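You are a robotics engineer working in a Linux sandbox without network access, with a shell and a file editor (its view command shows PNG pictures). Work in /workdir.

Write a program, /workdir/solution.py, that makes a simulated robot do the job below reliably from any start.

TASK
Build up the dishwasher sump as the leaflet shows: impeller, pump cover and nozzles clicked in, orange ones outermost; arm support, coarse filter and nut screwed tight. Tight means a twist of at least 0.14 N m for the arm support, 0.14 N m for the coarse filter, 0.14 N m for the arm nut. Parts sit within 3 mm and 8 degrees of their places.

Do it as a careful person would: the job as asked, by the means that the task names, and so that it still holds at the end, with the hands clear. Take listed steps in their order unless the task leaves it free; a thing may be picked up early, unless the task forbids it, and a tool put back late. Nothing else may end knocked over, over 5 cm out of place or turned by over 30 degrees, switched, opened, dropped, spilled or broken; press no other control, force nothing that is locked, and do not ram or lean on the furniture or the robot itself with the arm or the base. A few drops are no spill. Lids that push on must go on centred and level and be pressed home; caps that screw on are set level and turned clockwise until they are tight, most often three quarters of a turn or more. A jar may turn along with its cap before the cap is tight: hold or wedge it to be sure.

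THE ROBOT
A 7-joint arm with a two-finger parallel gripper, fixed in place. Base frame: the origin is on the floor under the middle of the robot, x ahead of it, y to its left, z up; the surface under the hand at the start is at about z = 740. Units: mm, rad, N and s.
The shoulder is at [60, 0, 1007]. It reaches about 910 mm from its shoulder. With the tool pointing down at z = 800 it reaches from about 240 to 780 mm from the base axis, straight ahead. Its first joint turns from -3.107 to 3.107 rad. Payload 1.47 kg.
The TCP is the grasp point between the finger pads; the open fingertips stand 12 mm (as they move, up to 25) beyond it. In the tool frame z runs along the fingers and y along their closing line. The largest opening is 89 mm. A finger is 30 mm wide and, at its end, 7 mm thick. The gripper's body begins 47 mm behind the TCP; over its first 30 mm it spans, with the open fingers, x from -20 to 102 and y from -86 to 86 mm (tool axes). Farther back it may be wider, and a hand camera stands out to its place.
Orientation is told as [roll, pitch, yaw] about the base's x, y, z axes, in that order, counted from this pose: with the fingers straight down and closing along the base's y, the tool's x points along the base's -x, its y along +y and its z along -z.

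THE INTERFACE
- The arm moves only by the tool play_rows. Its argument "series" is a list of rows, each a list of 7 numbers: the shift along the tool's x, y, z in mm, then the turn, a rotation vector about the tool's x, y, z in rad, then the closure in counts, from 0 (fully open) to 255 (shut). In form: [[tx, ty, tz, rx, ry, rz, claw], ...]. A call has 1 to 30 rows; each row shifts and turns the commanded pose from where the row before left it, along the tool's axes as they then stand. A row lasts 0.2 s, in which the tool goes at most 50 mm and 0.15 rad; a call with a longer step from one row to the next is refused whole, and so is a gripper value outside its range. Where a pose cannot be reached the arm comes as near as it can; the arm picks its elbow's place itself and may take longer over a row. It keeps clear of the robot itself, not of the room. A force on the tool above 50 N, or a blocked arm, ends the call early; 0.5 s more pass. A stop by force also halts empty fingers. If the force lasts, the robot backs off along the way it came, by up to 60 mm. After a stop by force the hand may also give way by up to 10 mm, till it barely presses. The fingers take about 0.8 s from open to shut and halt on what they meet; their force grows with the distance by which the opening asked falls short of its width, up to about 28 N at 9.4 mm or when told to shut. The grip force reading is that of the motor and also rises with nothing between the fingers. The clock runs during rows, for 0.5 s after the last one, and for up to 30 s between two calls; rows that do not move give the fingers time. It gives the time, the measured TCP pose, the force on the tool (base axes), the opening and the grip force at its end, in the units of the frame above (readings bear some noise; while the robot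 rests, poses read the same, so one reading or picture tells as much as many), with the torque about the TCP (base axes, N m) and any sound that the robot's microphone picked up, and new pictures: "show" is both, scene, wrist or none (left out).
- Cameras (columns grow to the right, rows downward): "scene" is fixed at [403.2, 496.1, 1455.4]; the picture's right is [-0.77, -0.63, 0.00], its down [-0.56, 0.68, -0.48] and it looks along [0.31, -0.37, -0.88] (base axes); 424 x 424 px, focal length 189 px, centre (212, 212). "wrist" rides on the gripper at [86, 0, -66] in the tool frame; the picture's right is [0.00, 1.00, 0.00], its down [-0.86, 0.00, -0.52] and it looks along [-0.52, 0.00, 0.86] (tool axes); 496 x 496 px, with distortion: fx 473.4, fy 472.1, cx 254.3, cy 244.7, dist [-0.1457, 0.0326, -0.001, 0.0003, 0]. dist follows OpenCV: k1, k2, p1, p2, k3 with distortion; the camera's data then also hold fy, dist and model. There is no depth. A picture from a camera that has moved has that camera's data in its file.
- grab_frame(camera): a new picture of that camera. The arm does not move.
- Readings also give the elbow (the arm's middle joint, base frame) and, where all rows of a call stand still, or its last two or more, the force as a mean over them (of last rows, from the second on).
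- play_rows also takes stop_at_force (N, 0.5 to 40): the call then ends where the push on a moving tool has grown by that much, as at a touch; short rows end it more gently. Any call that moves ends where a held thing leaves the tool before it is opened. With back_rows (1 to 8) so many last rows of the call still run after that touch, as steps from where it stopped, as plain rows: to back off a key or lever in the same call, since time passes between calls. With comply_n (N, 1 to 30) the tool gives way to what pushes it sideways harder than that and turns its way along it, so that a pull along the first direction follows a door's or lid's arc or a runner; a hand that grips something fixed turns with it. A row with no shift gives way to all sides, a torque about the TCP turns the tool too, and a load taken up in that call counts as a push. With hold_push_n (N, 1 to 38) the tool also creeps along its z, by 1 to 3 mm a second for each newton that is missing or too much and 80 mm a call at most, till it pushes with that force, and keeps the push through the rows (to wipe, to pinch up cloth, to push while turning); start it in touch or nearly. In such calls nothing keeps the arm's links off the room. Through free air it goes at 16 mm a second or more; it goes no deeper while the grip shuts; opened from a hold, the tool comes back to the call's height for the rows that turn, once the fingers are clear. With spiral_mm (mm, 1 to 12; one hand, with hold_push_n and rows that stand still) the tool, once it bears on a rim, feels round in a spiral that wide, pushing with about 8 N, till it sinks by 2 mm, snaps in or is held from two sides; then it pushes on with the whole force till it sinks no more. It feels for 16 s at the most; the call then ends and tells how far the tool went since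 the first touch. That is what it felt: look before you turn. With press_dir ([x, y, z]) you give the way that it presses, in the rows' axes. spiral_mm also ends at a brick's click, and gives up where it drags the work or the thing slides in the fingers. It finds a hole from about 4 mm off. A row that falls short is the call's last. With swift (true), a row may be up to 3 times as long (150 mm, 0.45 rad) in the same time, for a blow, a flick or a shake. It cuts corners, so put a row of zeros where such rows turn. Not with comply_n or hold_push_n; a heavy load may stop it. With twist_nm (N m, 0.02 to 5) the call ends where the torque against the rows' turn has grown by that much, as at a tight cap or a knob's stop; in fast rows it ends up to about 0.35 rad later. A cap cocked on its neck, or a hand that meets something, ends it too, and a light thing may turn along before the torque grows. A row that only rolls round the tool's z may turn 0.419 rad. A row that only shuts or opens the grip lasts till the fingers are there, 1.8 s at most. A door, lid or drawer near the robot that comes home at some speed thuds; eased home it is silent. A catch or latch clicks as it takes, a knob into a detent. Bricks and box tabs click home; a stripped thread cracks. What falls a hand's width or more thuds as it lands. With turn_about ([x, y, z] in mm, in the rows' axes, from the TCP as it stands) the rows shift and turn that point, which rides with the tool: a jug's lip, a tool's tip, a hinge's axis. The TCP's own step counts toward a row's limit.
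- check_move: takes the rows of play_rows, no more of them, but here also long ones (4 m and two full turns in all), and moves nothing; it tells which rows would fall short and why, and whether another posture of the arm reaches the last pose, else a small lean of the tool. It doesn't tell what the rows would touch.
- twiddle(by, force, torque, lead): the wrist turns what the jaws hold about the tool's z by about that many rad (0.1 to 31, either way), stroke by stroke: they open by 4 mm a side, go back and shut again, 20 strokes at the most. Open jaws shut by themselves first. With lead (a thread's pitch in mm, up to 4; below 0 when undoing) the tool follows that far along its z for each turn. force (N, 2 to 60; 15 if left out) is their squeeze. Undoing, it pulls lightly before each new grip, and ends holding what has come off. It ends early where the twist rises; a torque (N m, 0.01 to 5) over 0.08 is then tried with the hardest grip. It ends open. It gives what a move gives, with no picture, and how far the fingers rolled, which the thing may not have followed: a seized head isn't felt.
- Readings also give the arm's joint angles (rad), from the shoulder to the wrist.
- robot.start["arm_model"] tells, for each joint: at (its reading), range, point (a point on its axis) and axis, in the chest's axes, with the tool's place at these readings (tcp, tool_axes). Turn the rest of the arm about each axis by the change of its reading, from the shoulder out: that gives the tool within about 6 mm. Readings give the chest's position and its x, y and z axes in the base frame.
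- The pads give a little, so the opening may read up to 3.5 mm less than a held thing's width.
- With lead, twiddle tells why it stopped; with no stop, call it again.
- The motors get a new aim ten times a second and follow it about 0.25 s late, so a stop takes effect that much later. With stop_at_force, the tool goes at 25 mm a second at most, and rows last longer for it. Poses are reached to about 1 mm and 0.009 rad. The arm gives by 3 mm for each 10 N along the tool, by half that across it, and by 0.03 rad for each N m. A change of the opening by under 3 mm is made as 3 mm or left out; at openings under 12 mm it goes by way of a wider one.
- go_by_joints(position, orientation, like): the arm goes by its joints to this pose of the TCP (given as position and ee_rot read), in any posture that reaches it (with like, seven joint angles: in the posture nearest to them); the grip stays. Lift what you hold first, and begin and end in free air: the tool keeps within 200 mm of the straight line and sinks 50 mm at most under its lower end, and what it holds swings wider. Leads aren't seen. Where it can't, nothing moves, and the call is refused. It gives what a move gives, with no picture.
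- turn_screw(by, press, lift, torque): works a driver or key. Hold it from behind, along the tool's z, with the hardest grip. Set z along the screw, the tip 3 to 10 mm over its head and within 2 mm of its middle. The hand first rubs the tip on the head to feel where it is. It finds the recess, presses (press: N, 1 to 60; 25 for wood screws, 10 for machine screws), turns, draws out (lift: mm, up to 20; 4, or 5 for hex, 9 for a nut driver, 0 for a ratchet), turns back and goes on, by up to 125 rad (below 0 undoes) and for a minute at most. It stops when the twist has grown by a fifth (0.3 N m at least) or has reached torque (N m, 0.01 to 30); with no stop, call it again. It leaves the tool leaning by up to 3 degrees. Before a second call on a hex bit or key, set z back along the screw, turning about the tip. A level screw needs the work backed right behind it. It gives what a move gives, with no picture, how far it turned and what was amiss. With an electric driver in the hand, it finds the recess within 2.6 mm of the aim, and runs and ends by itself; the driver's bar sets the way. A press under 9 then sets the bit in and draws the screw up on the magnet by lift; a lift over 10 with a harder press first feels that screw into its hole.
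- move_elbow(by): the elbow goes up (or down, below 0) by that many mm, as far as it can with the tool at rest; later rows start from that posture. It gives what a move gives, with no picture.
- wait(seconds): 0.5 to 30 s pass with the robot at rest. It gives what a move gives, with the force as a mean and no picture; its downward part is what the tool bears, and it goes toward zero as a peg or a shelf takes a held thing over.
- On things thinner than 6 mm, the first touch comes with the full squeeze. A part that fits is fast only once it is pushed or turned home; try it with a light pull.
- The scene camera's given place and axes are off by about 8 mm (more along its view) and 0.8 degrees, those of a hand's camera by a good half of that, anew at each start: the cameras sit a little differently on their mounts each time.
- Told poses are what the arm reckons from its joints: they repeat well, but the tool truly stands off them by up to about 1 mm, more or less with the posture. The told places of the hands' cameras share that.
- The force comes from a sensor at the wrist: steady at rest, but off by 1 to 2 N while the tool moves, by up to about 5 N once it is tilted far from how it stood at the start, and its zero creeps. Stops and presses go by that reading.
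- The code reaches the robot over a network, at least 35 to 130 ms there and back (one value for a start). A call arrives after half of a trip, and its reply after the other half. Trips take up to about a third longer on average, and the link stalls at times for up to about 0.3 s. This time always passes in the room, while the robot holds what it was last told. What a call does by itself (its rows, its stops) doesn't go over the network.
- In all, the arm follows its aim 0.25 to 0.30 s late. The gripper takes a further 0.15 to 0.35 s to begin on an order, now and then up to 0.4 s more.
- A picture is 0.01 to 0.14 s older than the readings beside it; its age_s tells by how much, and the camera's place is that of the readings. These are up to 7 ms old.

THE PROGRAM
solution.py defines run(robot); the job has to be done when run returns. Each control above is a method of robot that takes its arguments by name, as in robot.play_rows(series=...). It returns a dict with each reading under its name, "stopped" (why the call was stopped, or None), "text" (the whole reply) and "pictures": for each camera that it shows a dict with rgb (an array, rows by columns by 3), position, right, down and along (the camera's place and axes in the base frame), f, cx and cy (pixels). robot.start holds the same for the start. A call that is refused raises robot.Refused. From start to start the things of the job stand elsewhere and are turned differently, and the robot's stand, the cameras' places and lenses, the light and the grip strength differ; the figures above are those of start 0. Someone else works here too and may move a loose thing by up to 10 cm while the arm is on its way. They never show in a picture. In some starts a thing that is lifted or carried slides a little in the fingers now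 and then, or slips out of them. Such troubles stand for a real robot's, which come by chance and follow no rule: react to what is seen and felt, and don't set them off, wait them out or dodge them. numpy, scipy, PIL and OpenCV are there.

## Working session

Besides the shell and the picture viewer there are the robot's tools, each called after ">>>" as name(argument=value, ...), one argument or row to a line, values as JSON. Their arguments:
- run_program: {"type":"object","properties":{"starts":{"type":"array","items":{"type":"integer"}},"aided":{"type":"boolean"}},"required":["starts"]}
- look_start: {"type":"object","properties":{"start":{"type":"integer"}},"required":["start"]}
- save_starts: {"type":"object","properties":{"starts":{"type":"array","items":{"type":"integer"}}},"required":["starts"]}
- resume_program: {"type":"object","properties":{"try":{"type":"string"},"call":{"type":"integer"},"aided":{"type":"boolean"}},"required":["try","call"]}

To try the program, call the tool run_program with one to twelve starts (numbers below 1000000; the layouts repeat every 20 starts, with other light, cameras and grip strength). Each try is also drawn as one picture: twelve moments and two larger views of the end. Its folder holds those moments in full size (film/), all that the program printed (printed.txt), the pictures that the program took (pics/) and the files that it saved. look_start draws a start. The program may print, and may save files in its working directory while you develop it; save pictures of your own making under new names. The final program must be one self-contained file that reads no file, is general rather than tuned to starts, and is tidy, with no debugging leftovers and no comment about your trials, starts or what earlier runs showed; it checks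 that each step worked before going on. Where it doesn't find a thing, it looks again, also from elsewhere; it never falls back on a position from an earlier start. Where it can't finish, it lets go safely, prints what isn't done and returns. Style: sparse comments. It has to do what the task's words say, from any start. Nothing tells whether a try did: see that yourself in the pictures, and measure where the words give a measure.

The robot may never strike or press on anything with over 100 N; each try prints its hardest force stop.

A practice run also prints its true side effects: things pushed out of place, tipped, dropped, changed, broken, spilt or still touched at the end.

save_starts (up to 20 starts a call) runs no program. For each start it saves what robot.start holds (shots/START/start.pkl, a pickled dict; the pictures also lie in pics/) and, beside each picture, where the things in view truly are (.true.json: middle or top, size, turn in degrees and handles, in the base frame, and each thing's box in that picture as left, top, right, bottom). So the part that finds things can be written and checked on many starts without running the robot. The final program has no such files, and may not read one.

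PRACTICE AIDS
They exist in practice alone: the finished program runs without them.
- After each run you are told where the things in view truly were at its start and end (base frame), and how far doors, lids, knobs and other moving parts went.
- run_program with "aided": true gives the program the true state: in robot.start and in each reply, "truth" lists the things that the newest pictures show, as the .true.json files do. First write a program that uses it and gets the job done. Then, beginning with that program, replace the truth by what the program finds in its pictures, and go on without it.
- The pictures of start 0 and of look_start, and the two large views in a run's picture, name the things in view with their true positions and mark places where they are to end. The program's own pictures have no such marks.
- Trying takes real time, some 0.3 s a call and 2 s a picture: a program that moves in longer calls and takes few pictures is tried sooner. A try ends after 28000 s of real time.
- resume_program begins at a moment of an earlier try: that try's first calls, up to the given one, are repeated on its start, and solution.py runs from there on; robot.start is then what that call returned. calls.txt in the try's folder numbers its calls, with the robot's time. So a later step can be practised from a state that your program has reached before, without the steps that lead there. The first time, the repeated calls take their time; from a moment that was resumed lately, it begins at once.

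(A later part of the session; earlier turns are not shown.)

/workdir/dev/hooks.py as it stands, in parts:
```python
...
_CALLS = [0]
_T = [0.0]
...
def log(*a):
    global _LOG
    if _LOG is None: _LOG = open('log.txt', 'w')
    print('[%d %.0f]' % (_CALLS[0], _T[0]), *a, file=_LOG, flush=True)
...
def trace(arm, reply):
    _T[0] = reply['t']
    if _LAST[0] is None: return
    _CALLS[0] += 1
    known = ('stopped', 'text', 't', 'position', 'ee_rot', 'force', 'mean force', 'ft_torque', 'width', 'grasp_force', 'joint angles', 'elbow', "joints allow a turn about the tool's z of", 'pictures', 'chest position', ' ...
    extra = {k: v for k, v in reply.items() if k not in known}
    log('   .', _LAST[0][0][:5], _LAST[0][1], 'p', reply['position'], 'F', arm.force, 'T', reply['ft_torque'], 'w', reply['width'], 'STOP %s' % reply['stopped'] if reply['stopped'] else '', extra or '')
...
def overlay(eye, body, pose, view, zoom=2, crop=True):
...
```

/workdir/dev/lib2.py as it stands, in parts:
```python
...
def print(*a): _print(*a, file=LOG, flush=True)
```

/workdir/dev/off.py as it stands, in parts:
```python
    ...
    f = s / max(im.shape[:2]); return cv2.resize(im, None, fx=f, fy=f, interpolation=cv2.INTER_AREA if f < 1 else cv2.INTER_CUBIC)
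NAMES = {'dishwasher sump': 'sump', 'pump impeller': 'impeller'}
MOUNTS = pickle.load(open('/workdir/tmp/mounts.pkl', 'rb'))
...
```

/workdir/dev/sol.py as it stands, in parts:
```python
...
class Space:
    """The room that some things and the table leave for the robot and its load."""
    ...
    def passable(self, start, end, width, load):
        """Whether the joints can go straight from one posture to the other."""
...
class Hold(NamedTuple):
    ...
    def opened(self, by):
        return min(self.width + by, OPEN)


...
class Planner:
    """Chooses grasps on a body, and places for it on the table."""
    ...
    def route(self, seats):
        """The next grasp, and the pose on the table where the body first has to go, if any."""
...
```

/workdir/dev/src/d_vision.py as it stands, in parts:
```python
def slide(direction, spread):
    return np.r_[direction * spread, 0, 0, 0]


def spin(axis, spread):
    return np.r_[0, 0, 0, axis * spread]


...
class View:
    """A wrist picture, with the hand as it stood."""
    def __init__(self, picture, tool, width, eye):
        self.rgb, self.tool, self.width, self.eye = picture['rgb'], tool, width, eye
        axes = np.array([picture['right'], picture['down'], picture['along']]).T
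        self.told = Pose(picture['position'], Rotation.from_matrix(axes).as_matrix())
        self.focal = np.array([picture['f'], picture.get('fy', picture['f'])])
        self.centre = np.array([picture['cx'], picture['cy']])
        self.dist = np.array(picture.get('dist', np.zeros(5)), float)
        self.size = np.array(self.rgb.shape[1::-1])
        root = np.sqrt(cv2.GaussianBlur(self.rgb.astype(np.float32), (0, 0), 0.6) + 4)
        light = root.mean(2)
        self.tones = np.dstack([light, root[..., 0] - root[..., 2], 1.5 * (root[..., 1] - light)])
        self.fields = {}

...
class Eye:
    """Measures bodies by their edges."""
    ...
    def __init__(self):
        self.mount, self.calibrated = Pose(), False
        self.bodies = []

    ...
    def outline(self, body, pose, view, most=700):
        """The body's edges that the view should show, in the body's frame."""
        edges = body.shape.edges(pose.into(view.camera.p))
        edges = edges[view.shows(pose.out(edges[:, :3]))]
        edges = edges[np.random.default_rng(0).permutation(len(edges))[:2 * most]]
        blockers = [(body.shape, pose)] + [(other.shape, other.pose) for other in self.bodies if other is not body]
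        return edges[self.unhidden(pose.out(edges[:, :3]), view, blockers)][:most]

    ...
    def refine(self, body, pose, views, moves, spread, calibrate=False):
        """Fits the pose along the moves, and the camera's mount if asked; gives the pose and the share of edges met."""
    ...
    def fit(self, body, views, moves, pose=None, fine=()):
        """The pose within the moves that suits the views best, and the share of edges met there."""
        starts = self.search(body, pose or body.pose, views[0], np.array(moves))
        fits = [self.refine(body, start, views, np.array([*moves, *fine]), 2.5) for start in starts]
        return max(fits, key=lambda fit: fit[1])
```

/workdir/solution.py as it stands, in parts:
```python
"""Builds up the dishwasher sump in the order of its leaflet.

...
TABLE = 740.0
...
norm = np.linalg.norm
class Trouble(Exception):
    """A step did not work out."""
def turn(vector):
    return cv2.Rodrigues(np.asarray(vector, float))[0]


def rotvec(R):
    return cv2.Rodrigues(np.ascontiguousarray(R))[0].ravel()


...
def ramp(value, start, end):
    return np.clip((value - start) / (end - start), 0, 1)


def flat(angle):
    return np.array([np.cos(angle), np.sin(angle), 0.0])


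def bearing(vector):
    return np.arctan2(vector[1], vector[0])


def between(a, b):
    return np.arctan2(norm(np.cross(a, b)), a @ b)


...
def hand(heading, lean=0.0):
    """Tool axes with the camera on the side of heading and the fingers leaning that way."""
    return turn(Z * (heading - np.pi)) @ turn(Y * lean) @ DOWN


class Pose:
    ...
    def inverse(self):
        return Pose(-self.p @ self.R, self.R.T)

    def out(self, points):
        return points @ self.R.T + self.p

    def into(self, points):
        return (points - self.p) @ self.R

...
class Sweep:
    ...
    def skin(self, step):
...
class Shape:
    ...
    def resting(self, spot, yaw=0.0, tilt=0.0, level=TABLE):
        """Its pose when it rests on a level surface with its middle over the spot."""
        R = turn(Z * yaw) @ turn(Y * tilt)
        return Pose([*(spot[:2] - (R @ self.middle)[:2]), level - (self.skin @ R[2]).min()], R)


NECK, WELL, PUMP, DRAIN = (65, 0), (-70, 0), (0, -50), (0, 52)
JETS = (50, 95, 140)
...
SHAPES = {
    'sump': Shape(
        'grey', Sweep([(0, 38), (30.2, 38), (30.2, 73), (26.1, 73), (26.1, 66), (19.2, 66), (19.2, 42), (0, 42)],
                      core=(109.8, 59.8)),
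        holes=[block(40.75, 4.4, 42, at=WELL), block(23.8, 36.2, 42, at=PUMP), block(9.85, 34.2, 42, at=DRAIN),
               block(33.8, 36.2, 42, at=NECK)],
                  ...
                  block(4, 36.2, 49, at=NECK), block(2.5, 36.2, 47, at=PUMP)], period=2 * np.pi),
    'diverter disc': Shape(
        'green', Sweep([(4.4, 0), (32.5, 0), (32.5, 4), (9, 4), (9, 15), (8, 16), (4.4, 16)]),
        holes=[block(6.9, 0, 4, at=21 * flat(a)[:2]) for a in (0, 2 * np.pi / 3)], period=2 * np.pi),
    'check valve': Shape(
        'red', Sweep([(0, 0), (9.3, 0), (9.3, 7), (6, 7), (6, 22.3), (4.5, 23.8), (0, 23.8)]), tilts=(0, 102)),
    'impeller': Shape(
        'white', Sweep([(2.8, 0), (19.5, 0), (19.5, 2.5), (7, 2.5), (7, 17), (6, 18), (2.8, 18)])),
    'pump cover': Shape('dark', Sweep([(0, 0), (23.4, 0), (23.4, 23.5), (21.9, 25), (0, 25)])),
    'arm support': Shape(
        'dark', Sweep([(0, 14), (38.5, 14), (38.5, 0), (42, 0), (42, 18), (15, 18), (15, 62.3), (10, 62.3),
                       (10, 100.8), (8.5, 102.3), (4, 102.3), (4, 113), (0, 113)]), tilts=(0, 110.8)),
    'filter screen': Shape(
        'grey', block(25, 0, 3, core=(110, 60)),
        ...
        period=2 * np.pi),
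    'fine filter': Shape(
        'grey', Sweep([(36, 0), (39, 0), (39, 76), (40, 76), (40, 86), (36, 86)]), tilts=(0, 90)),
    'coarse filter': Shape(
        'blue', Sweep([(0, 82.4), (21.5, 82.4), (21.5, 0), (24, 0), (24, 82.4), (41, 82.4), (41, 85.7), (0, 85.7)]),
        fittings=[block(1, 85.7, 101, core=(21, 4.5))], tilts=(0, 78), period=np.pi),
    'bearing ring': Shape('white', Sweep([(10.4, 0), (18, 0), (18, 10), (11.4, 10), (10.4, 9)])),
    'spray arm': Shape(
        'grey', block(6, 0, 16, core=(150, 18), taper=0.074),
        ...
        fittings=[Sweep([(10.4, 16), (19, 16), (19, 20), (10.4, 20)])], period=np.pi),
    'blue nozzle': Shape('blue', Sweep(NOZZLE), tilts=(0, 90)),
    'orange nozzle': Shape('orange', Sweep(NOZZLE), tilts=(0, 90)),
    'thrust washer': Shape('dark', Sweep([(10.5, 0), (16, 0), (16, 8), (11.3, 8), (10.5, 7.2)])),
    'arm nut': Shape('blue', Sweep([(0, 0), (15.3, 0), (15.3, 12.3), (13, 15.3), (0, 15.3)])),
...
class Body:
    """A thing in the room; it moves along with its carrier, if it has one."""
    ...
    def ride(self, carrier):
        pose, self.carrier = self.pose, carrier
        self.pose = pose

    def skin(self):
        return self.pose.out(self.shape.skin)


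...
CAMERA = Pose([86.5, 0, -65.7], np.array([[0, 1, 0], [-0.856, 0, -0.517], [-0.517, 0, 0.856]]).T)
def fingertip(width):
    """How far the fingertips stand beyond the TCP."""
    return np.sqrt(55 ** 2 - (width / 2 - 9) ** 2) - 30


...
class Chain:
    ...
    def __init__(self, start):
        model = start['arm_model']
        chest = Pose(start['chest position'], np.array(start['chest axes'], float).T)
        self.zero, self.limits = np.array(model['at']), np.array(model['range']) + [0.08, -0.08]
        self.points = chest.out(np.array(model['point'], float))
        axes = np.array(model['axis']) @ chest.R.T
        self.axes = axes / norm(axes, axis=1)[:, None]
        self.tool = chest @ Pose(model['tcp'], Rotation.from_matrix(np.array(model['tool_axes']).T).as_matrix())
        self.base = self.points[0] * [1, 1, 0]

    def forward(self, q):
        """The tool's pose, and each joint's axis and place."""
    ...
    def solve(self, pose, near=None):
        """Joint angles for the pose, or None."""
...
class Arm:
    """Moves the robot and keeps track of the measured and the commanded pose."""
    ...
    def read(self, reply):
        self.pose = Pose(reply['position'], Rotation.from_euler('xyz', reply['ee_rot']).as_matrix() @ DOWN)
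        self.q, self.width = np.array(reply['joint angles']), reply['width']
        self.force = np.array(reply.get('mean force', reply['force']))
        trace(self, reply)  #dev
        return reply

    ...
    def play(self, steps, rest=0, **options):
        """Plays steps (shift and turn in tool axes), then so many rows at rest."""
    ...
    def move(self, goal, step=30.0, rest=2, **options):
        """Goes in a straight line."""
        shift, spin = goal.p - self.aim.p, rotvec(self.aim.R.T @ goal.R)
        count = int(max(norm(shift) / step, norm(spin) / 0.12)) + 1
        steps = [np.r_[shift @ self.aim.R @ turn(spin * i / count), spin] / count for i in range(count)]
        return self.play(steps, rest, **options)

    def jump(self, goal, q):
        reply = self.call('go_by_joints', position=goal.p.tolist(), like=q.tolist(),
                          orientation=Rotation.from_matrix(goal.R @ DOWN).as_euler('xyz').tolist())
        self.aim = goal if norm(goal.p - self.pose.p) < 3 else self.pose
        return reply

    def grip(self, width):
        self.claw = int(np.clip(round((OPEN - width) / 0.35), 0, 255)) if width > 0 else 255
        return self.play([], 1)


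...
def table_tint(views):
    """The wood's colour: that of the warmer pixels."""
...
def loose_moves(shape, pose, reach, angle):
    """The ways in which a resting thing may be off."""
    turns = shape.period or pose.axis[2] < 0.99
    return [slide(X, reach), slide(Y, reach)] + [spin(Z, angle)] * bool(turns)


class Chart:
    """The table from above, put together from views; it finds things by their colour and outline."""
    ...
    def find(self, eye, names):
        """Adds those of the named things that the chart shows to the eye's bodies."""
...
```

```bash
cd /workdir; cat > dev/src/g_work.py <<'E'
THINGS = [name for name in SHAPES if not name.endswith(' nozzle')] + ['blue nozzle'] * 4 + ['orange nozzle'] * 2


class Bench:
    """The robot at its table: it gets about, and keeps track of where things are."""

    def __init__(self, robot):
        self.arm, self.eye = Arm(robot), Eye()
        self.chain, self.level = self.arm.chain, TABLE
        self.held = self.chart = self.wood = None

    def named(self, name):
        return [body for body in self.eye.bodies if body.name == name]

    def space(self, without=None):
        return Space([body for body in self.eye.bodies if body not in (self.held, without)], self.chain, self.level)

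    def planner(self, body):
        return Planner(body, self.space(body), self.chart)

    def look(self):
        picture = self.arm.play([], 1, show='wrist')['pictures']['wrist']
        return View(picture, self.arm.pose, self.arm.width, self.eye)

    def raised(self, pose, q, height):
        """A waypoint above the pose."""
        outward = flat(bearing(pose.p - self.chain.base))
        for shift in (0, -40, 40, -90, 90, -160):
            above = pose + Z * max(0, height - pose.p[2]) + shift * outward
            posture = self.chain.solve(above, q)
            if posture is not None:
                return [(above, posture)]
        return []

    def ways(self, goal, q):
        here, last = (self.arm.pose, self.arm.q), (goal, q)
        yield [last]
        top = max(here[0].p[2], goal.p[2])
        for height in (top, top + 50, top + 120, max(top + 150, self.level + 380)):
            up, over = self.raised(*here, height), self.raised(*last, height)
            yield from ([*over, last], [*up, last], [*up, *over, last])
        for share in (0.5, 0.2, 0.8):
            posture = self.arm.q + share * (q - self.arm.q)
            middle = np.r_[posture[0], -0.2, 0, 1.85, 0, 1.49, posture[6]]
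            yield [*up, (self.chain.forward(middle)[0], middle), *over, last]

    def travel(self, goal):
        """Takes the tool to the goal by a way that is free."""
        q = self.chain.solve(goal)
        if q is None:
            raise Trouble('a pose is out of reach')
        space = self.space()
        load = self.held and self.held.local.out(self.held.shape.skin[::4])
        for way in self.ways(goal, q):
            postures = [self.arm.q] + [posture for _, posture in way]
            if all(space.passable(a, b, self.arm.width, load) for a, b in zip(postures, postures[1:])):
                for pose, posture in way:
                    if norm(pose.p - self.arm.pose.p) > 1 or np.abs(posture - self.arm.q).max() > 0.02:
                        self.check(self.arm.jump(pose, posture))
                return
        raise Trouble('the way is barred')

    def check(self, reply):
        if reply['stopped']:
            raise Trouble(f'a move was stopped ({reply["stopped"]})')

    def views_from(self, poses):
        views = []
        for pose in poses:
            try:
                self.travel(pose)
                views.append(self.look())
            except Trouble as trouble:
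                log('no view', trouble, pose.p)  #dev
                continue
        return views

    def over(self, spot, height, lean=0.543):
        """The tool's pose for a picture from above the spot."""
        R = hand(bearing(spot - self.chain.base), lean)
        return Pose(np.r_[spot[:2], self.level + height] - R @ CAMERA.p, R)

    def survey(self, shift=0.0):
        """Pictures of the whole table."""
        self.arm.move(self.arm.pose + Z * max(0, self.level + 380 - self.arm.pose.p[2]), 45, 0)
        rings = (430, 0.35, range(100, -60, -38)), (690, 0.543, range(-56, 110, 26))
        return self.views_from(self.over(self.chain.base + reach * flat(np.radians(angle + shift)), 490, lean)
                               for reach, lean, angles in rings for angle in angles)

    def calibrate(self, sump, survey):
        """Measures the sump from all round, and with it the camera's mount and the table's height."""
        way = bearing(sump.middle - self.chain.base)
        spot = self.chain.base + flat(way) * min(norm((sump.middle - self.chain.base)[:2]), 590) + Z * self.level
        views = self.views_from(Pose(spot + Z * height, hand(way + angle)) for height, angles in
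                                ((290, (0,)), (250, (-1.6, 1.6)), (160, (2.4, 0.8, -0.8, -2.4))) for angle in angles)
        moves = np.array([slide(X, 25), slide(Y, 25), spin(Z, 0.15)])
        pose, _ = self.eye.fit(sump, views[:1], moves, fine=[slide(Z, 15)])
        pose, _ = self.eye.refine(sump, pose + Z * (self.level - pose.p[2]), views[:3], moves, 14, True)
        pose, _ = self.eye.refine(sump, pose, views, moves, 5, True)
        views += [view for view in survey if len(self.eye.outline(sump, pose, view)) > 200]
        sump.pose, share = self.eye.refine(sump, pose, views, np.array([*moves, slide(Z, 3)]), 3, True)
        log('calibrated', sump.pose.p, sump.pose.yaw, share, self.eye.mount.p, rotvec(self.eye.mount.R) * 200)  #dev
        if share > 0.45:
            self.level, self.eye.calibrated = sump.pose.p[2], True

    def missing(self):
        names = list(THINGS)
        for body in self.eye.bodies:
            names.remove(body.name)
        return names

    def explore(self):
        """Finds the sump, and then all else."""
        for shift in (0, 12, -9):
            self.eye.bodies, self.eye.mount = [], Pose()
            views = self.survey(shift)
            self.wood = table_tint(views)
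            self.chart = Chart(views, self.wood, self.level)
            self.chart.find(self.eye, ['sump', 'leaflet'])
            for sump in self.named('sump'):
                self.calibrate(sump, views)
            if self.eye.calibrated:
                self.eye.bodies = self.named('sump')
                self.chart = Chart(views, self.wood, self.level)
                self.chart.find(self.eye, self.missing())
                return
        raise Trouble('the sump was not found')

    def search(self, name, near=None):
        """Looks for a thing that is not where it was: round that place, then all over the table."""
        for shift in (None, 13, -6):
            if shift is not None:
                views = self.survey(shift)
            elif near is not None:
                way = near - self.chain.base
                views = self.views_from([self.over(self.chain.base + flat(bearing(way)) * np.clip(norm(way[:2]), 400, 740),
                                                   420, 0.3 + 0.25 * ramp(norm(way[:2]), 300, 450) + 0.25 * ramp(norm(way[:2]), 740, 850))])
            else:
                continue
            found = Chart(views, self.wood, self.level, self.chart.table).find(self.eye, [name]) if views else []
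            if found:
                return found[0]
        raise Trouble(f'the {name} was not found')

    def measure(self, body, view):
        """Fits a body that rests on the table; tells whether it is there."""
        shape, poses = body.shape, [body.pose]
        if shape.radius < 16:
            poses += [shape.resting(body.middle, yaw, tilt, self.level) for tilt in shape.tilts
                      for yaw in np.arange(0, 6.2 if tilt else 0.1, np.pi / 4)]
        fits = [self.eye.fit(body, [view], loose_moves(shape, pose, 7, min(12 / shape.radius, 0.45)), pose) for pose in poses]
        pose, share = max(fits, key=lambda fit: fit[1])
        if shape.period and shape.radius < 70:
            pose, share = self.eye.fit(body, [view], [spin(pose.axis, shape.period / 2)], pose, loose_moves(shape, pose, 3, 0.1))
        report('measure', self, body, pose, share, view)  #dev
        if share > 0.3:
            body.pose = pose
        return share > 0.3


class Handler(Bench):
    """Picks parts up, measures them in the fingers and puts them down."""

    def hover_distance(self, body, grasp):
        depth = fingertip(grasp.opening) - grasp.tool.into(body.shape.skin)[:, 2].min()
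        return max(45, depth + 18)

    def pick(self, body, grasp):
        """Takes the body up; tells False if it has to be planned for anew."""
        before = body.pose
        tool = before @ grasp.tool
        self.arm.grip(grasp.opening)
        self.travel(tool.back(self.hover_distance(body, grasp)))
        if not self.measure(body, self.look()):
            self.eye.bodies.remove(body)
            self.search(body.name, body.middle)
            return False
        if norm(body.pose.out(grasp.tool.p) - tool.p) > 5 or norm(rotvec(before.R.T @ body.pose.R)) > 0.12:
            return False
        tool = body.pose @ grasp.tool
        self.arm.move(tool.back(self.hover_distance(body, grasp) - 14), rest=0)
        self.check(self.arm.move(tool, 10, stop_at_force=9))
        self.arm.grip(0)
        if abs(self.arm.width + 1 - grasp.hold.width) > 4:
            self.arm.grip(grasp.opening)
            self.arm.move(tool.back(45))
            raise Trouble(f'the fingers did not close on the {body.name}')
        self.held, self.grasp = body, grasp
        body.ride(self.arm)
        centred = body.local.out(Z * grasp.hold.high)[1]
        body.local = body.local + -centred * Y
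        probe(self, 'closed')  #dev
        self.check(self.arm.move(self.arm.pose + Z * 40, 15, 0))
        return True

    def measure_load(self, view):
        """Fits the held body, which may have slid or turned between the pads."""
        body, (x, y, z) = self.held, self.arm.pose.R.T
        fine = [slide(y, 1)] + [spin(body.pose.axis, 0.03)] * bool(body.shape.period)
        still = self.eye.fit(body, [view], [slide(x, 2)], fine=fine)
        slid = self.eye.fit(body, [view], [slide(x, 7), slide(z, 7), spin(y, 0.2)], fine=fine)
        report('still', self, body, *still, view)  #dev
        report('slid', self, body, *slid, view)  #dev
        body.pose, share = slid if slid[1] > 1.15 * still[1] + 0.03 else still
        return share

    def release(self, by=8):
        body, self.held = self.held, None
        body.ride(None)
        self.arm.grip(self.grasp.hold.opened(by))
        self.arm.move(self.arm.pose.back(self.hover_distance(body, self.grasp)), 15, 0)

    def put_down(self, pose):
        body = self.held
        self.travel((pose + Z * 35) @ body.local.inverse())
        self.measure_load(self.look())
        tool = pose @ body.local.inverse()
        self.arm.move(tool + Z * 12, rest=0)
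        self.arm.move(tool + Z * -3, 3, stop_at_force=3)
        log('put down', body.pose.p - pose.p)  #dev
        self.release(10)
        body.pose = pose
E
cat > dev/src/h_job.py <<'E'
class Step(NamedTuple):
    """A part, its place on its base, how far it goes in, and how it is made fast."""
    part: str
    base: str
    place: tuple
    travel: float
    fixing: str = 'rest'


STEPS = [
    Step('diverter disc', 'sump', (*NECK, 36.2), 14),
    Step('check valve', 'sump', (*DRAIN, 34.2), 8),
    Step('impeller', 'sump', (*PUMP, 36.2), 11, 'click'),
    Step('pump cover', 'sump', (*PUMP, 36.2), 18, 'click'),
    Step('arm support', 'sump', (*NECK, 42), 11, 'screw'),
    Step('filter screen', 'sump', (0, 0, 66), 89),
    Step('fine filter', 'sump', (*WELL, 4.4), 76),
    Step('coarse filter', 'sump', (*WELL, 8), 83, 'screw'),
    Step('bearing ring', 'arm support', (0, 0, 62.3), 51),
    Step('spray arm', 'arm support', (0, 0, 72.3), 41),
    *(Step('orange nozzle' if jet == JETS[-1] else 'blue nozzle', 'spray arm', (side * jet, 0, 9), 7, 'click')
      for side in (-1, 1) for jet in JETS),
    Step('thrust washer', 'arm support', (0, 0, 92.3), 21),
    Step('arm nut', 'arm support', (0, 0, 101), 12, 'screw'),
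]


class Job(Handler):
    """Goes through the leaflet's steps."""

    def __init__(self, robot):
        super().__init__(robot)
        self.done = 0

    def seats(self, step):
        base, period = self.named(step.base)[0], SHAPES[step.part].period
        yaws = [self.named('sump')[0].pose.yaw + angle for angle in np.arange(0, 6.2, period or np.pi / 12)]
        if step.fixing == 'screw':
            yaws = np.arange(0, 6.2, np.pi / 12)
        return [Pose(base.pose.out(np.array(step.place, float)), turn(Z * yaw)) for yaw in yaws]

    def loose_part(self, name):
        parts = [body for body in self.named(name) if body.carrier is None]
        return min(parts, key=lambda body: norm(body.middle - self.arm.pose.p)) if parts else self.search(name)

    def fetch(self, step):
        """Gets the part into the fingers the right way up, by way of the table if need be."""
        for _ in range(8):
            body = self.loose_part(step.part)
            grasp, rest = self.planner(body).route(self.seats(step))
            log('route', body.name, body.middle, grasp.hold, np.degrees(grasp.lean), grasp.cost, rest and rest.p)  #dev
            if self.pick(body, grasp):
                if rest is None:
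                    return body
                self.put_down(rest)
        raise Trouble(f'the {step.part} could not be taken up')

    def measure_base(self, step, view):
        base = self.named(step.base)[0]
        moves = [slide(X, 3), slide(Y, 3)] + [spin(Z, 0.02)] * bool(base.shape.period)
        pose, share = self.eye.fit(base, [view], moves)
        report('base', self, base, pose, share, view)  #dev
        if share > 0.3:
            base.pose = pose

    def insert(self, body, step):
        places = self.planner(body).places(self.grasp._replace(tool=body.local.inverse()), self.seats(step),
                                           0.5 * (step.fixing == 'screw'))
        if not places:
            raise Trouble(f'there is no room to put the {step.part} in')
        base = self.named(step.base)[0]
        local = base.pose.inverse() @ places[0][1]
        self.travel((base.pose @ local + Z * (step.travel + 22)) @ body.local.inverse())
        view = self.look()
        self.measure_load(view)
        self.measure_base(step, view)
        seat = base.pose @ local
        tool = seat @ body.local.inverse()
        self.arm.move(tool + Z * (step.travel + 6), 10, 0)
        self.arm.move(tool + Z * -2, 4, stop_at_force=4)
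        log('first contact', body.pose.p - seat.p)  #dev
        down = (-Z @ self.arm.pose.R).tolist()
        push = 25 if step.fixing == 'click' else 9
        for _ in range(3):
            if body.pose.p[2] < seat.p[2] + (1.2 if step.fixing != 'screw' else 6):
                break
            reply = self.arm.play([], 5, hold_push_n=push, spiral_mm=4, press_dir=down)
            log('spiral', body.pose.p - seat.p, reply['text'][-300:])  #dev
        if step.fixing == 'click':
            reply = self.arm.play([], 8, hold_push_n=push, press_dir=down)
            log('press', body.pose.p - seat.p)  #dev
        if step.fixing == 'screw':
            self.screw(body, seat)
        self.release()
        body.pose = seat
        body.ride(base)
        view = self.look()
        pose, share = self.eye.fit(body, [view], [slide(Z, 8)] + [spin(Z, body.shape.period / 2)] * bool(body.shape.period))
        report('seated', self, body, pose, share, view)  #dev
        body.pose = pose

    def screw(self, body, seat):
        for _ in range(5):
            while self.arm.q[6] < 2.5:
                before = self.arm.q[6]
                rows = np.tile([0, 0, 0, 0, 0, 0.1], (int(min(2.8 - self.arm.q[6], 1.0) / 0.1), 1))
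                reply = self.arm.play(rows, 0, hold_push_n=6, twist_nm=0.25, turn_about=[*body.local.p[:2], 0])
                log('screw', self.arm.q[6], body.pose.p - seat.p)  #dev
                if reply['stopped']:
                    return
            self.arm.grip(self.grasp.hold.opened(10))
            body.ride(None)
            back = np.pi if body.shape.period else 4.5
            self.arm.play(np.tile([0, 0, 0, 0, 0, -back / 14], (14, 1)), 2, turn_about=[*self.arm.pose.into(body.pose.p)[:2], 0])
            self.arm.grip(0)
            body.ride(self.arm)

    def work(self):
        if not self.eye.calibrated:  #dev
            self.explore()
        while self.done < len(STEPS):
            checkpoint(self)  #dev
            step = STEPS[self.done]
            self.insert(self.fetch(step), step)
            self.done += 1


def run(robot):
    job = resume(robot) or Job(robot)
    job.work()
E
cat >> dev/hooks.py <<'E'
_N = [0]
TRUTH = {}
_NAMES = {'dishwasher sump': 'sump', 'pump impeller': 'impeller'}
def true_of(body, pose):
    m = pose.out(body.shape.middle)
    c = [t for t in TRUTH.get('now') or [] if _NAMES.get(t['name'], t['name']) == body.name]
    if not c: return ''
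    t = min(c, key=lambda t: norm(np.array(t['centre']) - m))
    return 'ERR %s tilt %.1f/%.1f yaw %.1f/%.1f' % (m - t['centre'], np.degrees(between(pose.axis, Z)), t['tilt'], np.degrees(pose.yaw), t['yaw'])
def report(what, job, body, pose, share, view):
    _N[0] += 1
    d = (pose.out(body.shape.middle) - body.middle)
    log(what, '#%d' % _N[0], body.name, 'share %.2f' % share, 'moved', d, 'tool', d @ view.tool.R, 'rot', np.degrees(rotvec(pose.R @ body.pose.R.T) @ view.tool.R), true_of(body, pose))
    cv2.imwrite('o%03d_%s_%s.jpg' % (_N[0], what, body.name.replace(' ', '')), overlay(job.eye, body, pose, view, 1, False), [cv2.IMWRITE_JPEG_QUALITY, 88])
    pickle.dump(dict(pic=view.picture, p=view.tool.p, R=view.tool.R, width=view.width, state=state_of(job), body=job.eye.bodies.index(body) if body in job.eye.bodies else None, truth=TRUTH.get('now')), open('o%03d.pkl' % _N[0], 'wb'))
def probe(job, what):
    if not PROBE: return
    view = job.look(); body = job.held; x, y, z = job.arm.pose.R.T
    report(what, job, body, *job.eye.fit(body, [view], [slide(X, 2), slide(Y, 2)]), view)
PROBE = True
def state_of(job):
    B = job.eye.bodies
    return dict(bodies=[(b.name, b.local.p, b.local.R, 'arm' if b.carrier is job.arm else B.index(b.carrier) if b.carrier else None) for b in B], mount=(job.eye.mount.p, job.eye.mount.R), level=job.level, wood=job.wood, table=job.chart.table,
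                done=getattr(job, 'done', 0), aim=(job.arm.aim.p, job.arm.aim.R), claw=job.arm.claw, start=job.start, calls=_CALLS[0], n=_N[0])
def checkpoint(job):
    log('=== STEP', job.done, STEPS[job.done].part if job.done < len(STEPS) else 'end', 'after call', _CALLS[0], 'cpu %.0f' % _time.process_time())
    pickle.dump(state_of(job), open('state%02d.pkl' % job.done, 'wb'))
    if job.done >= STOP_AT: raise SystemExit
STOP_AT = 99
RESUME = None
def restore(job, s):
    job.eye.bodies = B = [Body(n, Pose(p, R)) for n, p, R, _ in s['bodies']]
    for b, (_, _, _, c) in zip(B, s['bodies']): b.carrier = job.arm if c == 'arm' else None if c is None else B[c]
    job.eye.mount, job.eye.calibrated, job.level, job.wood = Pose(*s['mount']), True, s['level'], s['wood']
    job.chart = Chart.__new__(Chart); job.chart.table = s['table']
def resume(robot):
    keep = lambda st: {k: st[k] for k in ('arm_model', 'chest position', 'chest axes')}
    if RESUME is None:
        job = Job(robot); job.start = keep(robot.start); return job
    import base64
    s = pickle.loads(base64.b64decode(RESUME))
    class R2:
        start = {**robot.start, **s['start']}
        def __getattr__(self, k): return getattr(robot, k)
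    job = Job(R2()); job.start = s['start']; restore(job, s)
    job.done, job.arm.aim, job.arm.claw = s['done'], Pose(*s['aim']), s['claw']; _CALLS[0] = s['calls']; _N[0] = s['n']
    return job
E
python3 - <<'E'
p='/workdir/dev/hooks.py'; s=open(p).read()
s=s.replace("    _T[0] = reply['t']\n","    _T[0] = reply['t']\n    if reply.get('pictures'): TRUTH['now'] = reply.get('truth')\n")
open(p,'w').write(s)
p='/workdir/dev/src/d_vision.py'; s=open(p).read()
s=s.replace("        self.rgb, self.tool, self.width, self.eye = picture['rgb'], tool, width, eye\n","        self.rgb, self.tool, self.width, self.eye = picture['rgb'], tool, width, eye\n        self.picture = picture  #dev\n")
open(p,'w').write(s)
p='/workdir/dev/src/h_job.py'; s=open(p).read()
s=s.replace("    job = resume(robot) or Job(robot)\n","    job = Job(robot)\n    job = resume(robot)  #dev\n")
s=s.replace('''        if not self.eye.calibrated:  #dev
            self.explore()
''','''        if not self.eye.calibrated:
            self.explore()
''')
open(p,'w').write(s)
p='/workdir/dev/hooks.py'; s=open(p).read()
s=s.replace("if job.done >= STOP_AT: raise SystemExit","if job.done >= STOP_AT: raise KeyError('stop')")
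open(p,'w').write(s)
E
cat > dev/build.py <<'E'
import sys, glob, re, base64, os
def source(final=False, extra=None, state=None, sets=()):
    parts = [open(f).read().rstrip('\n') for f in sorted(glob.glob('/workdir/dev/src/*.py'))]
    if not final: parts.insert(1, open('/workdir/dev/hooks.py').read())
    if extra: parts.append(open(extra).read())
    if state: parts.append('RESUME = %r' % base64.b64encode(open(state, 'rb').read()))
    parts += list(sets)
    s = '\n\n\n'.join(parts) + '\n'
    if final: s = ''.join(l for l in s.splitlines(True) if not l.rstrip().endswith('#dev'))
    return s
if __name__ == '__main__':
    a = sys.argv[1:]; final = '--final' in a
    extra = next((x for x in a if x.endswith('.py')), None); state = next((x for x in a if x.endswith('.pkl')), None)
    open('/workdir/solution.py', 'w').write(source(final, extra, state, [x for x in a if '=' in x]))
    compile(open('/workdir/solution.py').read(), 'solution.py', 'exec')
    if state:
        import pickle; print('resume at call', pickle.load(open(state, 'rb'))['calls'])
E
sed -i "s/job = Job(robot)$/job = Job(robot) if 'resume' not in globals() else None/" dev/src/h_job.py; python3 dev/build.py STOP_AT=5; python3 -m pyflakes solution.py 2>/dev/null | head
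```

```text
(no output)
```

>>> run_program(
  starts=[1],
  aided=true,
)

```text
start 1: the program crashed; ended at 243 s after 139 calls; force stops 0; side effects: ds support is still touched; picture: runs/013_start1/film.png
truly, at the start (base frame, mm): dishwasher sump middle [517.0, 29.0, 776.0], turned -93.0 degrees; diverter disc middle [379.0, -210.0, 748.0], turned 97.0 degrees; filter screen middle [522.0, 352.0, 748.0], turned -98.0 degrees; fine filter middle [648.0, -330.0, 783.0], turned -164.0 degrees; bearing ring middle [365.0, 439.0, 745.0], turned -88.0 degrees; spray arm middle [295.0, -2.0, 750.0], turned -90.0 degrees; thrust washer middle [293.0, 442.0, 744.0], turned -19.0 degrees; pump impeller middle [424.0, -302.0, 749.0], turned 1.0 degrees; pump cover middle [273.0, -213.0, 752.0], turned -23.0 degrees; arm support middle [520.0, -229.0, 765.0], turned 73.0 degrees; coarse filter middle [429.0, -405.0, 774.0], turned -130.0 degrees; blue nozzle middle [361.0, 180.0, 749.0], turned 179.0 degrees; blue nozzle middle [401.0, 533.0, 749.0], turned -76.0 degrees; nozzle holder middle [348.0, 315.0, 745.0], turned -90.0 degrees
truly, at the end (base frame, mm): dishwasher sump middle [517.0, 29.0, 776.0], turned -93.0 degrees; filter screen middle [522.0, 352.0, 748.0], turned -98.0 degrees; fine filter middle [648.0, -330.0, 783.0], turned -164.0 degrees; spray arm middle [295.0, -2.0, 750.0], turned -90.0 degrees; arm support middle [496.0, -234.0, 805.0], turned -155.0 degrees; coarse filter middle [429.0, -405.0, 774.0], turned -130.0 degrees
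Traceback (most recent call last):
  File "solution.py", line 1444, in run
    job.work()
    ~~~~~~~~^^
  File "solution.py", line 1437, in work
    self.insert(self.fetch(step), step)
                ~~~~~~~~~~^^^^^^
  File "solution.py", line 1368, in fetch
    self.put_down(rest)
    ~~~~~~~~~~~~~^^^^^^
  File "solution.py", line 1304, in put_down
    self.travel((pose + Z * 35) @ body.local.inverse())
    ~~~~~~~~~~~^^^^^^^^^^^^^^^^^^^^^^^^^^^^^^^^^^^^^^^^
  File "solution.py", line 1148, in travel
    self.check(self.arm.jump(pose, posture))
               ~~~~~~~~~~~~~^^^^^^^^^^^^^^^
  File "solution.py", line 483, in jump
    reply = self.call('go_by_joints', position=goal.p.tolist(), like=q.tolist(),
  File "solution.py", line 461, in call
    raise Trouble(f'the robot refused a move ({refusal})') from None
<run_path>.Trouble: the robot refused a move (it found no way there; nothing moved)
```

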